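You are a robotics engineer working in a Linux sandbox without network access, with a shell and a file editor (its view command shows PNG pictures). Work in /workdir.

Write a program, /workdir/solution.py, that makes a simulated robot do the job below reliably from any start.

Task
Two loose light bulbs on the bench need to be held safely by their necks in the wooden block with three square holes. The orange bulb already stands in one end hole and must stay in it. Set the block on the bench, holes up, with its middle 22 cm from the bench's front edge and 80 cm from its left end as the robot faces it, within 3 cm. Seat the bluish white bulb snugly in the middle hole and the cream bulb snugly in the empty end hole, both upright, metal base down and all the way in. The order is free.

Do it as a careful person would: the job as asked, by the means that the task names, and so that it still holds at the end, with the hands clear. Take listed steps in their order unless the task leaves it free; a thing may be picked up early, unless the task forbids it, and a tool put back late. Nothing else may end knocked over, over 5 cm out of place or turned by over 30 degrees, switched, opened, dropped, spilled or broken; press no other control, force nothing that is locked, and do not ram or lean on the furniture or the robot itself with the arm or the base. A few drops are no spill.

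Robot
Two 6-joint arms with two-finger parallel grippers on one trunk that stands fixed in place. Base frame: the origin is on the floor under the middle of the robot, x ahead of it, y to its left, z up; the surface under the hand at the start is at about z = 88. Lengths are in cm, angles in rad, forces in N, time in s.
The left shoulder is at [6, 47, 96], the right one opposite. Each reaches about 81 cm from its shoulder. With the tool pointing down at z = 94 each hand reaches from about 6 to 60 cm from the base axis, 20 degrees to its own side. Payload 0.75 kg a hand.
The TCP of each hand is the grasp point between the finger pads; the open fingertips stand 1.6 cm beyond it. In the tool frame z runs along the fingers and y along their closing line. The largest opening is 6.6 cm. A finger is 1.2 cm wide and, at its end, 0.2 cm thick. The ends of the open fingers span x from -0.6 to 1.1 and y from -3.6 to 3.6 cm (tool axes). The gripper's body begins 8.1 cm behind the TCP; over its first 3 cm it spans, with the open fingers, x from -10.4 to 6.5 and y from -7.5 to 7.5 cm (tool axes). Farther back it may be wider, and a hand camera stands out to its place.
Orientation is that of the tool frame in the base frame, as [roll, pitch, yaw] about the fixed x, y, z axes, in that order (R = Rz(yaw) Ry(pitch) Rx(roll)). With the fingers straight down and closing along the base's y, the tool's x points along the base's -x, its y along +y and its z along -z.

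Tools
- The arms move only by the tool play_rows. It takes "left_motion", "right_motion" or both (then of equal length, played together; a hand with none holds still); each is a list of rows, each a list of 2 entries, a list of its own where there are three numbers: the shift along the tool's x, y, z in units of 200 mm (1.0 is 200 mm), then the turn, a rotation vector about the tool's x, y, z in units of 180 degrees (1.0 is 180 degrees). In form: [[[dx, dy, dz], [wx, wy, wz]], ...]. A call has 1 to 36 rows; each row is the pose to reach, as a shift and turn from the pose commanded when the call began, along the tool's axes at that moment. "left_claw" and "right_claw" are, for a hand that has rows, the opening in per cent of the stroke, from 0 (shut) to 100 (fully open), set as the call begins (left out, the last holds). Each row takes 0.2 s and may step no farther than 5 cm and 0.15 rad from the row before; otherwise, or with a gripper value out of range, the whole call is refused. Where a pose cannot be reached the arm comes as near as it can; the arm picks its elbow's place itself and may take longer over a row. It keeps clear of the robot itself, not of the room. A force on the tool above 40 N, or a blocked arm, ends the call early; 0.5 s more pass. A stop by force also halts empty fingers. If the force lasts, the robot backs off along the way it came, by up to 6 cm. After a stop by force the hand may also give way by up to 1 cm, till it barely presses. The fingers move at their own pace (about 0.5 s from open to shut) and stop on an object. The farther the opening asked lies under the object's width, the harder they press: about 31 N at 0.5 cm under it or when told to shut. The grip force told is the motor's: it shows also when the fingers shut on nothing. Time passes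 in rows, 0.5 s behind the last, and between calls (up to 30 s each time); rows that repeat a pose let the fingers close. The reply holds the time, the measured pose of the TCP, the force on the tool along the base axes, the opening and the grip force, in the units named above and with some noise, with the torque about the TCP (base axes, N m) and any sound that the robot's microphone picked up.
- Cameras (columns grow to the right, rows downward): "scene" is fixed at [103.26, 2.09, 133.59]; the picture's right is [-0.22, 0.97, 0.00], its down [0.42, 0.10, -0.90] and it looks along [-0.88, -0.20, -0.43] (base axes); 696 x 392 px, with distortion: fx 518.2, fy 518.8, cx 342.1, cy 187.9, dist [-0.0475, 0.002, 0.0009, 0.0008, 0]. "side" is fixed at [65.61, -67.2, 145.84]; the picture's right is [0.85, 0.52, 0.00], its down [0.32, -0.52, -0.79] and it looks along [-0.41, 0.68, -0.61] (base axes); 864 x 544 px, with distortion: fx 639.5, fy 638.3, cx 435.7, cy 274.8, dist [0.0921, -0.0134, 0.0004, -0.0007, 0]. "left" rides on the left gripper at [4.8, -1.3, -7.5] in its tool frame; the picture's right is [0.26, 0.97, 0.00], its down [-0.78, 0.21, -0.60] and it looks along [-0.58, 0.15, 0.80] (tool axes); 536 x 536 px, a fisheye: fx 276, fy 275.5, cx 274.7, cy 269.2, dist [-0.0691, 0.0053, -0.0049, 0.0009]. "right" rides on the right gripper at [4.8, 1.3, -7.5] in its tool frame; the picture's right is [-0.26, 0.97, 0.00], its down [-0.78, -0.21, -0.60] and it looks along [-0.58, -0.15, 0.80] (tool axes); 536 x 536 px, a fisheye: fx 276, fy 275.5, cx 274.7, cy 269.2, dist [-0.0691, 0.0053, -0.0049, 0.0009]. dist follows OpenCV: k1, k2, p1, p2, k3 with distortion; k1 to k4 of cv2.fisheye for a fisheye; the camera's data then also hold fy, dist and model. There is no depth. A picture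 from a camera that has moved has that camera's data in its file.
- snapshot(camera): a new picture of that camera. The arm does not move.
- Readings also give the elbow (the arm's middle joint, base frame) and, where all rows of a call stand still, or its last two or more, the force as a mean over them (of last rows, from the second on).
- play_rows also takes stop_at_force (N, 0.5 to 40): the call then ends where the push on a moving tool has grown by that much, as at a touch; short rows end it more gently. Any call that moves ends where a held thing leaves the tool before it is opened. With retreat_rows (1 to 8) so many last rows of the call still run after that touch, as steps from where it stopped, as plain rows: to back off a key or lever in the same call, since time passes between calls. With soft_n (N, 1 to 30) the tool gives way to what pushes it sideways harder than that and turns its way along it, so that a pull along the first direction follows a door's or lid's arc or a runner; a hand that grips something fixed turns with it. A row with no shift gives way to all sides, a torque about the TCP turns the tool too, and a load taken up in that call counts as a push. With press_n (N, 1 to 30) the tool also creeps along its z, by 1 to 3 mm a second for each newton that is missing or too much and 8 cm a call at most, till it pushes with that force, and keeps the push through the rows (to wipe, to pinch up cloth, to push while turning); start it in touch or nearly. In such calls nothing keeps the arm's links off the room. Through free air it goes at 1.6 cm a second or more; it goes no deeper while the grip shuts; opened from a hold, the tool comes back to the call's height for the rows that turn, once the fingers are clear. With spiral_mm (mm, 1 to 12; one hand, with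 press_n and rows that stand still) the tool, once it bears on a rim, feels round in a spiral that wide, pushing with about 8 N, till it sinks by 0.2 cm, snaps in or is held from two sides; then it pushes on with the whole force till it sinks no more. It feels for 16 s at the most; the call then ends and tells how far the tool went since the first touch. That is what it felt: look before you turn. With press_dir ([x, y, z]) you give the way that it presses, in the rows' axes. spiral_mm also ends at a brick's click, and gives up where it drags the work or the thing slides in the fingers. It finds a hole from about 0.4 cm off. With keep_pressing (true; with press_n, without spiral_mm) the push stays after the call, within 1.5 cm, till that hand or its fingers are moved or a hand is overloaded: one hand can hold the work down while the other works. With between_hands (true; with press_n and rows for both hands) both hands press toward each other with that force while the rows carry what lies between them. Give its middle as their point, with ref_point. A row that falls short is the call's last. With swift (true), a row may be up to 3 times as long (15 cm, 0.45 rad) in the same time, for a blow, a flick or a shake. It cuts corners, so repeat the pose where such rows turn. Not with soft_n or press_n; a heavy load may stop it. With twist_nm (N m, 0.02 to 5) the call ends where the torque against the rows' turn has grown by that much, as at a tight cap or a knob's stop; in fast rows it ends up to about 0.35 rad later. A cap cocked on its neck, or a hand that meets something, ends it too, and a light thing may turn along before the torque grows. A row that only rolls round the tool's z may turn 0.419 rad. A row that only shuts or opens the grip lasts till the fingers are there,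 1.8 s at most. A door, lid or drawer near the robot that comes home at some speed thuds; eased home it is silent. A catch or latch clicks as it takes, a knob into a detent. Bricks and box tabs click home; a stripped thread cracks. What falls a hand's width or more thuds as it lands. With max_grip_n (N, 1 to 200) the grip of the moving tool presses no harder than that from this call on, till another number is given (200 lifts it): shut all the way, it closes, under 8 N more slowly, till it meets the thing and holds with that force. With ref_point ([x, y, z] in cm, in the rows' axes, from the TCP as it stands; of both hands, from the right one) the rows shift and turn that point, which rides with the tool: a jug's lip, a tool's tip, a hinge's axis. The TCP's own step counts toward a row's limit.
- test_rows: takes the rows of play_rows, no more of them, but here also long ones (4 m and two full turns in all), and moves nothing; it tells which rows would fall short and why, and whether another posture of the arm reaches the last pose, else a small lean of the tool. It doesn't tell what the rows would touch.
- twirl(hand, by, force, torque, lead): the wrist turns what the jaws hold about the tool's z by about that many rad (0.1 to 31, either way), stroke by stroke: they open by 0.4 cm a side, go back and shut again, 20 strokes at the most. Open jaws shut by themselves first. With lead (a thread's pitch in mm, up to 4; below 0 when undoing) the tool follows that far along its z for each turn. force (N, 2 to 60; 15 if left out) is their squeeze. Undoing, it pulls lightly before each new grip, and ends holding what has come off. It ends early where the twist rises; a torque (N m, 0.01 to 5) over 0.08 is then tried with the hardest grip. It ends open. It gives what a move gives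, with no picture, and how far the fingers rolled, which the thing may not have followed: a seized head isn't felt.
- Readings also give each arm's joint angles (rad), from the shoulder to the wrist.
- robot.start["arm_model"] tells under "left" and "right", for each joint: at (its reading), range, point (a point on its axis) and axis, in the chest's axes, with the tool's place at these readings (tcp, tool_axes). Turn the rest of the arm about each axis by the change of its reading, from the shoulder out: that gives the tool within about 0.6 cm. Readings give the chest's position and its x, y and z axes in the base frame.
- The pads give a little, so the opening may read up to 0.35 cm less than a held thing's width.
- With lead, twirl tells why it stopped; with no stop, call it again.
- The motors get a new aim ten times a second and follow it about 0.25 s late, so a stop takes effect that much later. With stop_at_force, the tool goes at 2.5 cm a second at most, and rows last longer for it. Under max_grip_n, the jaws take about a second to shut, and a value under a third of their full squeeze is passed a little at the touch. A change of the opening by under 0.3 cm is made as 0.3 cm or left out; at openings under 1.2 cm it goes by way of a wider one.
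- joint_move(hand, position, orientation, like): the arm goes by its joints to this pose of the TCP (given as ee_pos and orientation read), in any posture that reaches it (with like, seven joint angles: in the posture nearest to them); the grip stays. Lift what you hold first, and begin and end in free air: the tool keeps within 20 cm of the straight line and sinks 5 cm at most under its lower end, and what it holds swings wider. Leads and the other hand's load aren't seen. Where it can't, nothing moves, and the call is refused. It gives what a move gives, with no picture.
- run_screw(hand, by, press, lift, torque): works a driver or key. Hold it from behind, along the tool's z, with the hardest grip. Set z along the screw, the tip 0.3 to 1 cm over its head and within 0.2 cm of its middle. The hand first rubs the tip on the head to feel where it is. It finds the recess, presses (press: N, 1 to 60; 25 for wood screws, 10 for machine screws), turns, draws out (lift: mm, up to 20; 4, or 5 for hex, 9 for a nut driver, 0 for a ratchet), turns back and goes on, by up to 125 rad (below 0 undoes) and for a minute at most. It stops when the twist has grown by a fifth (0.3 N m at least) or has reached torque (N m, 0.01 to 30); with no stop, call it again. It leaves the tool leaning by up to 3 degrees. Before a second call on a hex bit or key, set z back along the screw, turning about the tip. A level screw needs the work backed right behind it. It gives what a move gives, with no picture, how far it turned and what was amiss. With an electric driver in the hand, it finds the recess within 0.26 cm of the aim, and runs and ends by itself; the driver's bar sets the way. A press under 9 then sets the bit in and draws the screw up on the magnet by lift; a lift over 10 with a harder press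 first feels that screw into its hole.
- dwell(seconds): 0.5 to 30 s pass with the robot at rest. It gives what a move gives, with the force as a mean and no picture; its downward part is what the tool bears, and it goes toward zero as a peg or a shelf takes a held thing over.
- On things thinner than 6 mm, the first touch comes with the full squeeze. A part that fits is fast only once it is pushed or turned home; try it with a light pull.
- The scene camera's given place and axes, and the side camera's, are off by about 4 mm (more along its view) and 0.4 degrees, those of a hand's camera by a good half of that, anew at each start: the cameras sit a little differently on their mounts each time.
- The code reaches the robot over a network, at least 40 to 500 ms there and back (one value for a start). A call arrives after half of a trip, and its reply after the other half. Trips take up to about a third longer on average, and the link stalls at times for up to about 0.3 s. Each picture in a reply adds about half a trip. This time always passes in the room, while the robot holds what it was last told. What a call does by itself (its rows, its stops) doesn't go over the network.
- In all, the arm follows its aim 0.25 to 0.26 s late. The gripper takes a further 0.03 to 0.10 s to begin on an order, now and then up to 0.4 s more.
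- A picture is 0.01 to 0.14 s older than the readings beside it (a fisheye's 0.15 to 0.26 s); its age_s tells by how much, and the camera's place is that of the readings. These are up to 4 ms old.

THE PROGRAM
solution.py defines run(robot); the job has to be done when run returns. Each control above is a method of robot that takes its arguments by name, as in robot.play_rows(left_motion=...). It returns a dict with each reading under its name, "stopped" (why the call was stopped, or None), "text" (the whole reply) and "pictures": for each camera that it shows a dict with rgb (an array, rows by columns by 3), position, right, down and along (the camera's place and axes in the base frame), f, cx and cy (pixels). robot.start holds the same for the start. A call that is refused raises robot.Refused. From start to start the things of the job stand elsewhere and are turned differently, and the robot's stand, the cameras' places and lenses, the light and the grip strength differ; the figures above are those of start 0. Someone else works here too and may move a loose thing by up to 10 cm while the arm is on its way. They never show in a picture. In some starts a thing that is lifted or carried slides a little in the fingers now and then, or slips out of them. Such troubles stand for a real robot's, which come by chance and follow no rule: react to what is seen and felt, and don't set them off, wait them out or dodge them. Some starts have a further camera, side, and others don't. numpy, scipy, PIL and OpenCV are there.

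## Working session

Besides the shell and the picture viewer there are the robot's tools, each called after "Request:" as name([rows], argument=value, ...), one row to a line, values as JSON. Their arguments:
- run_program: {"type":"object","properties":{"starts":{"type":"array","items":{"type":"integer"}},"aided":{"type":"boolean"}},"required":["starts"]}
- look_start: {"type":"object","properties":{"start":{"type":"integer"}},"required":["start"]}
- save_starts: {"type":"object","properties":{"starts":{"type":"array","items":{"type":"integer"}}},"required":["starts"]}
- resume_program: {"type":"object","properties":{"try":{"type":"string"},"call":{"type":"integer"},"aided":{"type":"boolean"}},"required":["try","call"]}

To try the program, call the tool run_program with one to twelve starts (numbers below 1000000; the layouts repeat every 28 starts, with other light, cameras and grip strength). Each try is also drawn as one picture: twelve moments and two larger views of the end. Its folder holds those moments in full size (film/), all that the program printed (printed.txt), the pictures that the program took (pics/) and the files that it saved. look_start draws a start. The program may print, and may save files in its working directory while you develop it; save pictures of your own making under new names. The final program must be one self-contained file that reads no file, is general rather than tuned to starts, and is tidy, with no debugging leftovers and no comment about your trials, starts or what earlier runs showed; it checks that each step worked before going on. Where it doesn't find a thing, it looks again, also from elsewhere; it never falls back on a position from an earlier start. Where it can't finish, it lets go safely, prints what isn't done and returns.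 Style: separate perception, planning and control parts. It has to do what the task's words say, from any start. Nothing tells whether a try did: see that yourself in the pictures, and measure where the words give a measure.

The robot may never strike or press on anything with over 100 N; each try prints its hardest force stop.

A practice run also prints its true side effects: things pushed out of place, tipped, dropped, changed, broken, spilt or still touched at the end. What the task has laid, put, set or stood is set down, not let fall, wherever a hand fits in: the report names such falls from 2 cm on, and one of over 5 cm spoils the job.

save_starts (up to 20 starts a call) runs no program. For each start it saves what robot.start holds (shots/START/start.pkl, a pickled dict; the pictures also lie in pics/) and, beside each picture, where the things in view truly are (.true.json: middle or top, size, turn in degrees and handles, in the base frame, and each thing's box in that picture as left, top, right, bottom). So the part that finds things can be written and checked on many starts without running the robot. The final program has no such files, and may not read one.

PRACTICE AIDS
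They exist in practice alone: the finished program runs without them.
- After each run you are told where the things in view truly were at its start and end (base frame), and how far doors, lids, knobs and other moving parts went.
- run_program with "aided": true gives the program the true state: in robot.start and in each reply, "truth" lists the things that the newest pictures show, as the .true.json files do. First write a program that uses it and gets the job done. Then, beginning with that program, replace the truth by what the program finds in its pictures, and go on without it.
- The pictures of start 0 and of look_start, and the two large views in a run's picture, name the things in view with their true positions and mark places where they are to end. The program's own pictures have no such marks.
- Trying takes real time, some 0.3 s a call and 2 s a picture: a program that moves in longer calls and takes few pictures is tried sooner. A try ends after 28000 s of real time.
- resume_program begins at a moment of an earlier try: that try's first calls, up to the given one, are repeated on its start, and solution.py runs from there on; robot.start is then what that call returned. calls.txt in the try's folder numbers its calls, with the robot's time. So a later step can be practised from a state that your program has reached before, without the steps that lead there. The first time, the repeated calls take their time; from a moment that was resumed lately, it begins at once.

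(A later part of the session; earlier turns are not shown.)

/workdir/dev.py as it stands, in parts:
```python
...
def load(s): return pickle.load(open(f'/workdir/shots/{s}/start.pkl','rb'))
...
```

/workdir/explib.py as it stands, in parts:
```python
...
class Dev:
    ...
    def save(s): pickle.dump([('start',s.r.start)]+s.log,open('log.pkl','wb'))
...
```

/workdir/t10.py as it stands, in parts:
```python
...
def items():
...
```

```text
truly, at the end (base frame, cm): bulb holding block middle [57.1, -0.1, 89.4], turned 75.0 degrees; repair bench top top [73.0, -10.0, 88.0], turned -90.0 degrees; daylight bulb middle [57.2, -0.2, 93.8], turned 53.0 degrees; middle bulb block hole top [57.1, -0.1, 88.5], turned 75.0 degrees; warm white bulb middle [55.1, -7.7, 93.8], turned -147.0 degrees; right bulb block hole top [55.0, -7.8, 88.5], turned 75.0 degrees; penlight cell middle [50.0, 56.0, 88.6], turned 170.0 degrees; guest room remote middle [54.0, 63.0, 89.2], turned -90.0 degrees; hand tool drawer middle [51.9, 46.0, 75.7], slid to 0.0 (shut 0.0, open 36.0); sponge middle [46.0, 74.5, 89.6]; guest room smoke alarm test key middle [68.5, 50.0, 91.1], slid to -0.0 (shut 0.0, open 0.3); voltage test pen switch middle [65.7, 26.2, 89.9], turned to -20.0 degrees (shut -20.0, open 20.0); left hinge screw head middle [39.0, -80.5, 93.5], turned to 0.0 degrees (shut 0.0, open 360.0); left hinge screw middle [39.0, -80.5, 92.2], slid to 0.0 (shut 0.0, open 1.6); voltage test pen middle [65.7, 21.3, 88.8], turned -90.0 degrees; smoke alarm battery bay spring contact middle [73.2, 47.5, 92.1], slid to -0.0 (shut 0.0, open 0.6)
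truly, parts that move: left hinge screw head turns from 0 (shut) to 360 (open) degrees: 0 at the start, 0 to 0 on the way, 0 at the end; terminal drawer slides from 0 (shut) to 360 (open) mm: 0 at the start, 0 to 0 on the way, 0 at the end; battery drawer slides from 0 (shut) to 360 (open) mm: 0 at the start, 0 to 0 on the way, 0 at the end; voltage test pen switch turns from -20 (shut) to 20 (open) degrees: -20 at the start, -20 to -20 on the way, -20 at the end; hand tool drawer slides from 0 (shut) to 360 (open) mm: 0 at the start, 0 to 0 on the way, 0 at the end; guest room smoke alarm test key slides from 0 (shut) to 3 (open) mm: -0 at the start, -0 to -0 on the way, -0 at the end; remote battery bay spring contact slides from 0 (shut) to 8 (open) mm: -0 at the start, -0 to -0 on the way, -0 at the end; remote tester switch turns from -20 (shut) to 20 (open) degrees: -20 at the start, -20 to -20 on the way, -20 at the end
Done: the bulbs are seated and the block is at its place.

start 96: the program ran to its end; ended at 239 s after 138 calls; force stops 0; side effects: none; picture: runs/025_start96/film.png
truly, at the start (base frame, cm): bulb holding block middle [47.8, 0.5, 89.4], turned 90.0 degrees; repair bench top top [63.0, 5.0, 88.0], turned -90.0 degrees; daylight bulb middle [33.0, 11.6, 93.3], turned 85.0 degrees; middle bulb block hole top [47.8, 0.5, 88.5], turned 90.0 degrees; warm white bulb middle [46.0, -19.3, 93.3], turned 150.0 degrees; right bulb block hole top [47.8, -7.5, 88.5], turned 90.0 degrees; amber bulb middle [47.8, 8.5, 93.8], turned 90.0 degrees; cable lug middle [57.7, -6.4, 88.6], turned 99.0 degrees; cartridge fuse middle [56.7, 20.0, 89.0], turned 78.0 degrees; cartridge fuse middle [57.7, 10.0, 89.0], turned 98.0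 degrees; battery drawer middle [41.9, 5.0, 75.7], slid to 0.0 (shut 0.0, open 36.0); cable lug middle [62.2, -5.2, 88.6], turned 92.0 degrees; fuse tester switch middle [65.2, 9.5, 91.5], turned to -20.0 degrees (shut -20.0, open 20.0)
truly, at the end (base frame, cm): bulb holding block middle [47.3, 14.2, 89.4], turned 89.0 degrees; repair bench top top [63.0, 5.0, 88.0], turned -90.0 degrees; daylight bulb middle [47.3, 14.3, 93.8], turned 115.0 degrees; middle bulb block hole top [47.3, 14.2, 88.5], turned 89.0 degrees; warm white bulb middle [47.2, 6.3, 93.8], turned -151.0 degrees; right bulb block hole top [47.2, 6.2, 88.5], turned 89.0 degrees; amber bulb middle [47.3, 22.2, 93.8], turned 90.0 degrees; left hinge screw head middle [29.0, -65.5, 93.5], turned to 0.0 degrees (shut 0.0, open 360.0); left hinge screw middle [29.0, -65.5, 92.2], slid to 0.0 (shut 0.0, open 1.6); voltage test pen switch middle [56.2, 41.2, 89.9], turned to -20.0 degrees (shut -20.0, open 20.0); dead battery tub middle [54.7, -56.5, 91.8], turned 90.0 degrees; voltage test pen middle [56.2, 36.3, 88.8], turned -90.0 degrees; middle hinge screw head middle [29.0, -71.0, 93.5], turned to 0.0 degrees (shut 0.0, open 360.0); middle hinge screw middle [29.0, -71.0, 92.2], slid to 0.0 (shut 0.0, open 1.6); terminal drawer middle [41.9, -51.0, 75.7], slid to 0.0 (shut 0.0, open 36.0); cartridge fuse middle [56.7, 20.0, 89.0], turned 78.0 degrees
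truly, parts that move: battery drawer slides from 0 (shut) to 360 (open) mm: 0 at the start, 0 to 0 on the way, 0 at the end; fuse tester switch turns from -20 (shut) to 20 (open) degrees: -20 at the start, -20 to -20 on the way, -20 at the end; left hinge screw slides from 0 (shut) to 16 (open) mm: 0 at the start, 0 to 0 on the way, 0 at the end; middle hinge screw slides from 0 (shut) to 16 (open) mm: 0 at the start, 0 to 0 on the way, 0 at the end; terminal drawer slides from 0 (shut) to 360 (open) mm: 0 at the start, 0 to 0 on the way, 0 at the end; voltage test pen switch turns from -20 (shut) to 20 (open) degrees: -20 at the start, -20 to -20 on the way, -20 at the end; remote battery bay spring contact slides from 0 (shut) to 8 (open) mm: -0 at the start, -0 to -0 on the way, -0 at the end; guest room remote power key slides from 0 (shut) to 3 (open) mm: -0 at the start, -0 to -0 on the way, -0 at the end
Done: the bulbs are seated and the block is at its place.

start 97: the program ran to its end; ended at 327 s after 191 calls; force stops 0; side effects: none; picture: runs/025_start97/film.png
truly, at the start (base frame, cm): bulb holding block middle [56.3, -26.9, 89.4], turned 90.0 degrees; repair bench top top [63.0, -15.0, 88.0], turned -90.0 degrees; daylight bulb middle [41.5, 12.6, 93.3], turned 166.0 degrees; middle bulb block hole top [56.3, -26.9, 88.5], turned 90.0 degrees; warm white bulb middle [33.3, -29.8, 93.3], turned -92.0 degrees; right bulb block hole top [56.3, -34.9, 88.5], turned 90.0 degrees; amber bulb middle [56.3, -18.9, 93.8], turned 90.0 degrees; battery drawer middle [41.9, -15.0, 75.7], slid to 0.0 (shut 0.0, open 36.0); cable lug middle [64.9, -26.4, 88.6], turned 99.0 degrees; cartridge fuse middle [63.9, 0.0, 89.0], turned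 78.0 degrees; voltage test pen middle [63.4, 16.3, 88.8], turned -90.0 degrees; cartridge fuse middle [64.9, -10.0, 89.0], turned 98.0 degrees; sleeved wire splice middle [62.5, -47.0, 88.3], turned 85.0 degrees; voltage test pen switch middle [63.4, 21.2, 89.9], turned to -20.0 degrees (shut -20.0, open 20.0); cable lug middle [69.4, -25.2, 88.6], turned 92.0 degrees
truly, at the end (base frame, cm): bulb holding block middle [46.9, -4.9, 89.4], turned 90.0 degrees; repair bench top top [63.0, -15.0, 88.0], turned -90.0 degrees; daylight bulb middle [47.2, -4.8, 93.8], turned -151.0 degrees; middle bulb block hole top [46.9, -4.9, 88.5], turned 90.0 degrees; warm white bulb middle [46.9, -12.7, 93.8], turned -92.0 degrees; right bulb block hole top [46.9, -12.9, 88.5], turned 90.0 degrees; penlight cell middle [40.0, 51.0, 88.6], turned 170.0 degrees; remote battery bay spring contact middle [41.6, 58.0, 90.8], slid to -0.0 (shut 0.0, open 0.8); guest room remote middle [44.0, 58.0, 89.2], turned -90.0 degrees; guest room remote power key middle [50.8, 58.0, 89.9], slid to -0.0 (shut 0.0, open 0.3); guest room smoke alarm test key middle [58.5, 45.0, 91.1], slid to -0.0 (shut 0.0, open 0.3); remote tester switch middle [47.2, 67.5, 91.9], turned to -20.0 degrees (shut -20.0, open 20.0); sponge middle [36.0, 69.5, 89.6]; guest room smoke alarm middle [62.0, 45.0, 89.9], turned -90.0 degrees; remote tester middle [50.0, 69.0, 89.7], turned -90.0 degrees; sleeved wire splice middle [62.5, -47.0, 88.3], turned 85.0 degrees
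truly, parts that move: battery drawer slides from 0 (shut) to 360 (open) mm: 0 at the start, 0 to 0 on the way, 0 at the end; voltage test pen switch turns from -20 (shut) to 20 (open) degrees: -20 at the start, -20 to -20 on the way, -20 at the end; guest room smoke alarm test key slides from 0 (shut) to 3 (open) mm: -0 at the start, -0 to -0 on the way, -0 at the end; hand tool drawer slides from 0 (shut) to 360 (open) mm: 0 at the start, 0 to 0 on the way, 0 at the end; guest room hair dryer reset key slides from 0 (shut) to 3 (open) mm: -0 at the start, -0 to -0 on the way, -0 at the end; smoke alarm battery bay spring contact slides from 0 (shut) to 6 (open) mm: -0 at the start, -0 to -0 on the way, -0 at the end; remote battery bay spring contact slides from 0 (shut) to 8 (open) mm: -0 at the start, -0 to -0 on the way, -0 at the end; guest room remote power key slides from 0 (shut) to 3 (open) mm: -0 at the start, -0 to -0 on the way, -0 at the end
Planning anew: not seen where expected: bluish.
Done: the bulbs are seated and the block is at its place.

start 98: the program ran to its end; ended at 334 s after 179 calls; force stops 0; side effects: none; picture: runs/025_start98/film.png
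truly, at the start (base frame, cm): bulb holding block middle [56.7, -16.7, 89.4], turned 90.0 degrees; repair bench top top [73.0, -15.0, 88.0], turned -90.0 degrees; daylight bulb middle [53.7, 8.3, 93.3], turned 18.0 degrees; middle bulb block hole top [56.7, -16.7, 88.5], turned 90.0 degrees; warm white bulb middle [49.8, -37.7, 93.3], turned 104.0 degrees; right bulb block hole top [56.7, -24.7, 88.5], turned 90.0 degrees; amber bulb middle [56.7, -8.7, 93.8], turned 90.0 degrees; battery drawer middle [51.9, -15.0, 75.7], slid to 0.0 (shut 0.0, open 36.0); cartridge fuse middle [69.0, 3.5, 89.0], turned 78.0 degrees
truly, at the end (base frame, cm): bulb holding block middle [57.2, -5.5, 89.4], turned 90.0 degrees; repair bench top top [73.0, -15.0, 88.0], turned -90.0 degrees; daylight bulb middle [57.2, -5.5, 93.8], turned 24.0 degrees; middle bulb block hole top [57.2, -5.5, 88.5], turned 90.0 degrees; warm white bulb middle [57.3, -13.6, 93.8], turned 170.0 degrees; right bulb block hole top [57.2, -13.5, 88.5], turned 90.0 degrees; penlight cell middle [50.0, 51.0, 88.6], turned 170.0 degrees; remote battery bay spring contact middle [51.6, 58.0, 90.8], slid to -0.0 (shut 0.0, open 0.8); guest room remote middle [54.0, 58.0, 89.2], turned -90.0 degrees; hand tool drawer middle [51.9, 41.0, 75.7], slid to 0.0 (shut 0.0, open 36.0); guest room smoke alarm test key middle [68.5, 45.0, 91.1], slid to -0.0 (shut 0.0, open 0.3); smoke alarm battery bay spring contact middle [73.2, 42.5, 92.1], slid to -0.0 (shut 0.0, open 0.6); guest room smoke alarm middle [72.0, 45.0, 89.9], turned -90.0 degrees; voltage test pen switch middle [68.5, 24.7, 89.9], turned to -20.0 degrees (shut -20.0, open 20.0)
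truly, parts that move: battery drawer slides from 0 (shut) to 360 (open) mm: 0 at the start, 0 to 0 on the way, 0 at the end; voltage test pen switch turns from -20 (shut) to 20 (open) degrees: -20 at the start, -20 to -20 on the way, -20 at the end; fuse tester switch turns from -20 (shut) to 20 (open) degrees: -20 at the start, -20 to -20 on the way, -20 at the end; guest room hair dryer reset key slides from 0 (shut) to 3 (open) mm: -0 at the start, -0 to -0 on the way, -0 at the end; hand tool drawer slides from 0 (shut) to 360 (open) mm: 0 at the start, 0 to 0 on the way, 0 at the end; guest room smoke alarm test key slides from 0 (shut) to 3 (open) mm: -0 at the start, -0 to -0 on the way, -0 at the end; remote battery bay spring contact slides from 0 (shut) to 8 (open) mm: -0 at the start, -0 to -0 on the way, -0 at the end; remote tester switch turns from -20 (shut) to 20 (open) degrees: -20 at the start, -20 to -20 on the way, -20 at the end
Done: the bulbs are seated and the block is at its place.

start 99: the program ran to its end; ended at 289 s after 147 calls; force stops 0; side effects: none; picture: runs/025_start99/film.png
truly, at the start (base frame, cm): bulb holding block middle [43.9, -28.5, 89.4], turned 90.0 degrees; repair bench top top [68.0, -10.0, 88.0], turned -90.0 degrees; daylight bulb middle [34.7, 2.3, 93.3], turned -150.0 degrees; middle bulb block hole top [43.9, -28.5, 88.5], turned 90.0 degrees; warm white bulb middle [33.4, -36.5, 93.3], turned 17.0 degrees; right bulb block hole top [43.9, -36.5, 88.5], turned 90.0 degrees; penlight cell middle [45.0, 56.0, 88.6], turned 170.0 degrees; remote battery bay spring contact middle [46.6, 63.0, 90.8], slid to -0.0 (shut 0.0, open 0.8); guest room remote middle [49.0, 63.0, 89.2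], turned -90.0 degrees; guest room remote power key middle [55.8, 63.0, 89.9], slid to -0.0 (shut 0.0, open 0.3); guest room smoke alarm test key middle [63.5, 50.0, 91.1], slid to -0.0 (shut 0.0, open 0.3); hand tool drawer middle [46.9, 46.0, 75.7], slid to 0.0 (shut 0.0, open 36.0); remote tester switch middle [52.2, 72.5, 91.9], turned to -20.0 degrees (shut -20.0, open 20.0); smoke alarm battery bay spring contact middle [68.2, 47.5, 92.1], slid to -0.0 (shut 0.0, open 0.6); sponge middle [41.0, 74.5, 89.6]; guest room smoke alarm middle [67.0, 50.0, 89.9], turned -90.0 degrees
truly, at the end (base frame, cm): bulb holding block middle [52.3, -0.2, 89.4], turned 89.0 degrees; repair bench top top [68.0, -10.0, 88.0], turned -90.0 degrees; daylight bulb middle [52.3, -0.1, 93.8], turned -145.0 degrees; middle bulb block hole top [52.3, -0.2, 88.5], turned 89.0 degrees; warm white bulb middle [52.3, -8.1, 93.8], turned -47.0 degrees; right bulb block hole top [52.2, -8.2, 88.5], turned 89.0 degrees; penlight cell middle [45.0, 56.0, 88.6], turned 170.0 degrees; remote battery bay spring contact middle [46.6, 63.0, 90.8], slid to -0.0 (shut 0.0, open 0.8); guest room remote middle [49.0, 63.0, 89.2], turned -90.0 degrees; voltage test pen switch middle [59.0, 26.2, 89.9], turned to -20.0 degrees (shut -20.0, open 20.0); guest room smoke alarm test key middle [63.5, 50.0, 91.1], slid to -0.0 (shut 0.0, open 0.3); guest room remote power key middle [55.8, 63.0, 89.9], slid to -0.0 (shut 0.0, open 0.3); voltage test pen middle [59.0, 21.3, 88.8], turned -90.0 degrees; smoke alarm battery bay spring contact middle [68.2, 47.5, 92.1], slid to -0.0 (shut 0.0, open 0.6); sponge middle [41.0, 74.5, 89.6]; guest room smoke alarm middle [67.0, 50.0, 89.9], turned -90.0 degrees
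truly, parts that move: remote battery bay spring contact slides from 0 (shut) to 8 (open) mm: -0 at the start, -0 to -0 on the way, -0 at the end; guest room remote power key slides from 0 (shut) to 3 (open) mm: -0 at the start, -0 to -0 on the way, -0 at the end; guest room smoke alarm test key slides from 0 (shut) to 3 (open) mm: -0 at the start, -0 to -0 on the way, -0 at the end; hand tool drawer slides from 0 (shut) to 360 (open) mm: 0 at the start, 0 to 0 on the way, 0 at the end; remote tester switch turns from -20 (shut) to 20 (open) degrees: -20 at the start, -20 to -20 on the way, -20 at the end; smoke alarm battery bay spring contact slides from 0 (shut) to 6 (open) mm: -0 at the start, -0 to -0 on the way, -0 at the end; voltage test pen switch turns from -20 (shut) to 20 (open) degrees: -20 at the start, -20 to -20 on the way, -20 at the end; battery drawer slides from 0 (shut) to 360 (open) mm: 0 at the start, 0 to 0 on the way, 0 at the end
Planning anew: elsewhere than planned for: cream.
Done: the bulbs are seated and the block is at its place.

start 100: the program ran to its end; ended at 323 s after 188 calls; force stops 0; side effects: none; picture: runs/025_start100/film.png
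truly, at the start (base frame, cm): bulb holding block middle [52.4, -11.6, 89.4], turned 90.0 degrees; repair bench top top [68.0, -5.0, 88.0], turned -90.0 degrees; daylight bulb middle [39.1, 7.3, 93.3], turned 58.0 degrees; middle bulb block hole top [52.4, -11.6, 88.5], turned 90.0 degrees; warm white bulb middle [35.9, -13.2, 93.3], turned -107.0 degrees; right bulb block hole top [52.4, -19.6, 88.5], turned 90.0 degrees; amber bulb middle [52.4, -3.6, 93.8], turned 90.0 degrees; cable lug middle [60.7, -16.4, 88.6], turned 99.0 degrees; cable lug middle [65.2, -15.2, 88.6], turned 92.0 degrees; cartridge fuse middle [59.7, 10.0, 89.0], turned 78.0 degrees; battery drawer middle [46.9, -5.0, 75.7], slid to 0.0 (shut 0.0, open 36.0); cartridge fuse middle [60.7, 0.0, 89.0], turned 98.0 degrees; cable lug middle [69.7, -14.0, 88.6], turned 85.0 degrees; sleeved wire splice middle [67.5, -37.0, 88.3], turned 85.0 degrees; voltage test pen middle [59.2, 26.3, 88.8], turned -90.0 degrees; voltage test pen switch middle [59.2, 31.2, 89.9], turned to -20.0 degrees (shut -20.0, open 20.0)
truly, at the end (base frame, cm): bulb holding block middle [52.1, 5.5, 89.4], turned 75.0 degrees; repair bench top top [68.0, -5.0, 88.0], turned -90.0 degrees; daylight bulb middle [52.2, 5.4, 93.8], turned -150.0 degrees; middle bulb block hole top [52.1, 5.5, 88.5], turned 75.0 degrees; warm white bulb middle [50.2, -2.2, 93.8], turned -134.0 degrees; right bulb block hole top [50.1, -2.3, 88.5], turned 75.0 degrees; penlight cell middle [45.0, 61.0, 88.6], turned 170.0 degrees; voltage test pen switch middle [59.2, 31.2, 89.9], turned to -20.0 degrees (shut -20.0, open 20.0); remote battery bay spring contact middle [46.6, 68.0, 90.8], slid to -0.0 (shut 0.0, open 0.8); voltage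 test pen middle [59.2, 26.3, 88.8], turned -90.0 degrees; guest room remote middle [49.0, 68.0, 89.2], turned -90.0 degrees; guest room smoke alarm test key middle [63.5, 55.0, 91.1], slid to -0.0 (shut 0.0, open 0.3); left hinge screw head middle [34.0, -75.5, 93.5], turned to 0.0 degrees (shut 0.0, open 360.0); left hinge screw middle [34.0, -75.5, 92.2], slid to 0.0 (shut 0.0, open 1.6); amber bulb middle [54.1, 13.2, 93.8], turned 75.0 degrees; guest room remote power key middle [55.8, 68.0, 89.9], slid to -0.0 (shut 0.0, open 0.3)
truly, parts that move: battery drawer slides from 0 (shut) to 360 (open) mm: 0 at the start, 0 to 0 on the way, 0 at the end; voltage test pen switch turns from -20 (shut) to 20 (open) degrees: -20 at the start, -20 to -20 on the way, -20 at the end; left hinge screw head turns from 0 (shut) to 360 (open) degrees: 0 at the start, 0 to 0 on the way, 0 at the end; left hinge screw slides from 0 (shut) to 16 (open) mm: 0 at the start, 0 to 0 on the way, 0 at the end; fuse tester switch turns from -20 (shut) to 20 (open) degrees: -20 at the start, -20 to -20 on the way, -20 at the end; middle hinge screw head turns from 0 (shut) to 360 (open) degrees: 0 at the start, 0 to 0 on the way, 0 at the end; terminal drawer slides from 0 (shut) to 360 (open) mm: 0 at the start, 0 to 0 on the way, 0 at the end; middle hinge screw slides from 0 (shut) to 16 (open) mm: 0 at the start, 0 to 0 on the way, 0 at the end
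Planning anew: elsewhere than planned for: bluish.
Done: the bulbs are seated and the block is at its place.

start 101: the program ran to its end; ended at 210 s after 144 calls; force stops 0; side effects: none; picture: runs/025_start101/film.png
truly, at the start (base frame, cm): bulb holding block middle [52.9, -10.2, 89.4], turned 90.0 degrees; repair bench top top [63.0, -5.0, 88.0], turned -90.0 degrees; daylight bulb middle [28.0, 11.2, 93.3], turned -140.0 degrees; middle bulb block hole top [52.9, -10.2, 88.5], turned 90.0 degrees; warm white bulb middle [29.5, -17.8, 93.3], turned -171.0 degrees; right bulb block hole top [52.9, -18.2, 88.5], turned 90.0 degrees; amber bulb middle [52.9, -2.2, 93.8], turned 90.0 degrees; battery drawer middle [41.9, -5.0, 75.7], slid to 0.0 (shut 0.0, open 36.0); cartridge fuse middle [64.1, 10.0, 89.0], turned 78.0 degrees; cable lug middle [65.1, -16.4, 88.6], turned 99.0 degrees; cartridge fuse middle [65.1, 0.0, 89.0], turned 98.0 degrees; voltage test pen middle [63.6, 26.3, 88.8], turned -90.0 degrees; sleeved wire splice middle [62.5, -37.0, 88.3], turned 85.0 degrees
truly, at the end (base frame, cm): bulb holding block middle [47.1, 6.0, 89.4], turned 91.0 degrees; repair bench top top [63.0, -5.0, 88.0], turned -90.0 degrees; daylight bulb middle [47.1, 5.9, 93.8], turned -129.0 degrees; middle bulb block hole top [47.1, 6.0, 88.5], turned 91.0 degrees; warm white bulb middle [47.2, -2.2, 93.8], turned 166.0 degrees; right bulb block hole top [47.2, -2.0, 88.5], turned 91.0 degrees; penlight cell middle [40.0, 61.0, 88.6], turned 170.0 degrees; remote battery bay spring contact middle [41.6, 68.0, 90.8], slid to -0.0 (shut 0.0, open 0.8); guest room smoke alarm test key middle [58.5, 55.0, 91.1], slid to -0.0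 (shut 0.0, open 0.3); amber bulb middle [47.0, 14.0, 93.8], turned 91.0 degrees; guest room remote middle [44.0, 68.0, 89.2], turned -90.0 degrees; smoke alarm battery bay spring contact middle [63.2, 52.5, 92.1], slid to -0.0 (shut 0.0, open 0.6); sleeved wire splice middle [62.5, -37.0, 88.3], turned 85.0 degrees; guest room remote power key middle [50.8, 68.0, 89.9], slid to -0.0 (shut 0.0, open 0.3); left hinge screw head middle [29.0, -75.5, 93.5], turned to 0.0 degrees (shut 0.0, open 360.0); guest room smoke alarm middle [62.0, 55.0, 89.9], turned -90.0 degrees
truly, parts that move: battery drawer slides from 0 (shut) to 360 (open) mm: 0 at the start, 0 to 0 on the way, 0 at the end; left hinge screw head turns from 0 (shut) to 360 (open) degrees: 0 at the start, 0 to 0 on the way, 0 at the end; left hinge screw slides from 0 (shut) to 16 (open) mm: 0 at the start, 0 to 0 on the way, 0 at the end; terminal drawer slides from 0 (shut) to 360 (open) mm: 0 at the start, 0 to 0 on the way, 0 at the end; middle hinge screw head turns from 0 (shut) to 360 (open) degrees: 0 at the start, 0 to 0 on the way, 0 at the end; middle hinge screw slides from 0 (shut) to 16 (open) mm: 0 at the start, 0 to 0 on the way, 0 at the end; remote battery bay spring contact slides from 0 (shut) to 8 (open) mm: -0 at the start, -0 to -0 on the way, -0 at the end; hand tool drawer slides from 0 (shut) to 360 (open) mm: 0 at the start, 0 to 0 on the way, 0 at the end
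Done: the bulbs are seated and the block is at its place.

start 102: the program ran to its end; ended at 245 s after 142 calls; force stops 0; side effects: none; picture: runs/025_start102/film.png
truly, at the start (base frame, cm): bulb holding block middle [50.1, -13.5, 89.4], turned 90.0 degrees; repair bench top top [68.0, -10.0, 88.0], turned -90.0 degrees; daylight bulb middle [37.5, 8.3, 93.3], turned 23.0 degrees; middle bulb block hole top [50.1, -13.5, 88.5], turned 90.0 degrees; warm white bulb middle [40.8, -27.3, 93.3], turned -154.0 degrees; right bulb block hole top [50.1, -21.5, 88.5], turned 90.0 degrees; amber bulb middle [50.1, -5.5, 93.8], turned 90.0 degrees; battery drawer middle [46.9, -10.0, 75.7], slid to 0.0 (shut 0.0, open 36.0); cartridge fuse middle [64.0, 7.8, 89.0], turned 78.0 degrees; cartridge fuse middle [65.0, -2.2, 89.0], turned 98.0 degrees; cable lug middle [65.0, -18.6, 88.6], turned 99.0 degrees; voltage test pen middle [63.5, 24.1, 88.8], turned -90.0 degrees
truly, at the end (base frame, cm): bulb holding block middle [52.4, -0.5, 89.4], turned 90.0 degrees; repair bench top top [68.0, -10.0, 88.0], turned -90.0 degrees; daylight bulb middle [52.4, -0.4, 93.8], turned 34.0 degrees; middle bulb block hole top [52.4, -0.5, 88.5], turned 90.0 degrees; warm white bulb middle [52.4, -8.6, 93.8], turned -101.0 degrees; right bulb block hole top [52.4, -8.5, 88.5], turned 90.0 degrees; penlight cell middle [45.0, 56.0, 88.6], turned 170.0 degrees; remote battery bay spring contact middle [46.6, 63.0, 90.8], slid to -0.0 (shut 0.0, open 0.8); guest room remote middle [49.0, 63.0, 89.2], turned -90.0 degrees; guest room smoke alarm test key middle [63.5, 50.0, 91.1], slid to -0.0 (shut 0.0, open 0.3); guest room remote power key middle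 [55.8, 63.0, 89.9], slid to -0.0 (shut 0.0, open 0.3); hand tool drawer middle [46.9, 46.0, 75.7], slid to 0.0 (shut 0.0, open 36.0); voltage test pen switch middle [63.5, 29.0, 89.9], turned to -20.0 degrees (shut -20.0, open 20.0); sponge middle [41.0, 74.5, 89.6]; smoke alarm battery bay spring contact middle [68.2, 47.5, 92.1], slid to -0.0 (shut 0.0, open 0.6); remote tester switch middle [52.2, 72.5, 91.9], turned to -20.0 degrees (shut -20.0, open 20.0)
truly, parts that move: battery drawer slides from 0 (shut) to 360 (open) mm: 0 at the start, 0 to 0 on the way, 0 at the end; left hinge screw head turns from 0 (shut) to 360 (open) degrees: 0 at the start, 0 to 0 on the way, 0 at the end; left hinge screw slides from 0 (shut) to 16 (open) mm: 0 at the start, 0 to 0 on the way, 0 at the end; voltage test pen switch turns from -20 (shut) to 20 (open) degrees: -20 at the start, -20 to -20 on the way, -20 at the end; remote battery bay spring contact slides from 0 (shut) to 8 (open) mm: -0 at the start, -0 to -0 on the way, -0 at the end; hand tool drawer slides from 0 (shut) to 360 (open) mm: 0 at the start, 0 to 0 on the way, 0 at the end; guest room remote power key slides from 0 (shut) to 3 (open) mm: -0 at the start, -0 to -0 on the way, -0 at the end; remote tester switch turns from -20 (shut) to 20 (open) degrees: -20 at the start, -20 to -20 on the way, -20 at the end
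Done: the bulbs are seated and the block is at its place.

start 103: the program ran to its end; ended at 367 s after 193 calls; force stops 0; side effects: none; picture: runs/025_start103/film.png
truly, at the start (base frame, cm): bulb holding block middle [45.9, -19.0, 89.4], turned 90.0 degrees; repair bench top top [68.0, -10.0, 88.0], turned -90.0 degrees; daylight bulb middle [41.5, 1.7, 93.3], turned 69.0 degrees; middle bulb block hole top [45.9, -19.0, 88.5], turned 90.0 degrees; warm white bulb middle [33.5, -27.8, 93.3], turned 72.0 degrees; right bulb block hole top [45.9, -27.0, 88.5], turned 90.0 degrees; amber bulb middle [45.9, -11.0, 93.8], turned 90.0 degrees; cartridge fuse middle [60.1, 5.0, 89.0], turned 78.0 degrees; cable lug middle [61.1, -21.4, 88.6], turned 99.0 degrees; cartridge fuse middle [61.1, -5.0, 89.0], turned 98.0 degrees; battery drawer middle [46.9, -10.0, 75.7], slid to 0.0 (shut 0.0, open 36.0); cable lug middle [65.6, -20.2, 88.6], turned 92.0 degrees; sleeved wire splice middle [67.5, -42.0, 88.3], turned 85.0 degrees; voltage test pen middle [59.6, 21.3, 88.8], turned -90.0 degrees; fuse tester switch middle [68.6, -5.5, 91.5], turned to -20.0 degrees (shut -20.0, open 20.0); voltage test pen switch middle [59.6, 26.2, 89.9], turned to -20.0 degrees (shut -20.0, open 20.0)
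truly, at the end (base frame, cm): bulb holding block middle [51.9, 0.4, 89.4], turned 91.0 degrees; daylight bulb middle [52.1, 0.4, 93.8], turned -142.0 degrees; middle bulb block hole top [51.9, 0.4, 88.5], turned 91.0 degrees; warm white bulb middle [52.1, -7.8, 93.8], turned 115.0 degrees; right bulb block hole top [52.1, -7.6, 88.5], turned 91.0 degrees; penlight cell middle [45.0, 56.0, 88.6], turned 170.0 degrees; voltage test pen switch middle [59.6, 26.2, 89.9], turned to -20.0 degrees (shut -20.0, open 20.0); voltage test pen middle [59.6, 21.3, 88.8], turned -90.0 degrees; sleeved wire splice middle [67.5, -42.0, 88.3], turned 85.0 degrees; cable lug middle [61.1, -21.4, 88.6], turned 99.0 degrees; amber bulb middle [51.8, 8.4, 93.8], turned 91.0 degrees; left hinge screw head middle [34.0, -80.5, 93.5], turned to 0.0 degrees (shut 0.0, open 360.0); left hinge screw middle [34.0, -80.5, 92.2], slid to 0.0 (shut 0.0, open 1.6); dead battery tub middle [59.7, -71.5, 91.8], turned 90.0 degrees
truly, parts that move: battery drawer slides from 0 (shut) to 360 (open) mm: 0 at the start, 0 to 0 on the way, 0 at the end; fuse tester switch turns from -20 (shut) to 20 (open) degrees: -20 at the start, -20 to -20 on the way, -20 at the end; voltage test pen switch turns from -20 (shut) to 20 (open) degrees: -20 at the start, -20 to -20 on the way, -20 at the end; left hinge screw head turns from 0 (shut) to 360 (open) degrees: 0 at the start, 0 to 0 on the way, 0 at the end; fuse tester clips spring contact slides from 0 (shut) to 7 (open) mm: -0 at the start, -0 to -0 on the way, -0 at the end; left hinge screw slides from 0 (shut) to 16 (open) mm: 0 at the start, 0 to 0 on the way, 0 at the end; hand tool drawer slides from 0 (shut) to 360 (open) mm: 0 at the start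, 0 to 0 on the way, 0 at the end; remote battery bay spring contact slides from 0 (shut) to 8 (open) mm: -0 at the start, -0 to -0 on the way, -0 at the end
Planning anew: elsewhere than planned for: bluish.
Done: the bulbs are seated and the block is at its place.
```

```bash
cd /workdir && python3 - <<'E'
import glob,json,numpy as np
from PIL import Image,ImageDraw
ends={92:(52.2,-4.7),93:(47.5,-4.8),94:(52.2,-.7),95:(57.1,-.1),96:(47.3,14.2),97:(46.9,-4.9),98:(57.2,-5.5),99:(52.3,-.2),100:(52.1,5.5),101:(47.1,6),102:(52.4,-.5),103:(51.9,.4)}
sheet=Image.new('RGB',(4*400,3*260))
for i,(s,(x,y)) in enumerate(ends.items()):
    f=sorted(glob.glob(f'runs/025_start{s}/pics/*_scene.png'))[-1]
    js=sorted(glob.glob(f'runs/025_start{s}/pics/*_scene.json'))[-1]
    j=json.load(open(js)); c=j.get('camera',j)
    d=np.array([x,y,93])-np.array(c['position'])
    u=c['cx']+c['f']*d@np.array(c['right'])/(d@np.array(c['along'])); v=c['cy']+c['f']*d@np.array(c['down'])/(d@np.array(c['along']))
    h=c['f']*20/(d@np.array(c['along']))
    im=Image.open(f).convert('RGB').crop((int(u-h),int(v-h*.65),int(u+h),int(v+h*.65))).resize((400,260),Image.LANCZOS)
    ImageDraw.Draw(im).text((4,4),f'start {s}',fill=(255,255,0))
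    sheet.paste(im,(i%4*400,i//4*260))
sheet.save('tmp/ends025.png')
for k,group in enumerate([(92,94,97),(99,100,103)]):
    sheet=Image.new('RGB',(1280,3*600))
    for i,s in enumerate(group):
        im=Image.open(f'runs/025_start{s}/film.png').convert('RGB').crop((0,0,1280,600))
        ImageDraw.Draw(im).text((60,2),f'start {s}',fill=(255,255,0)); sheet.paste(im,(0,600*i))
    sheet.save(f'tmp/films025_{k}.png')
E
```

```text
(no output)
```

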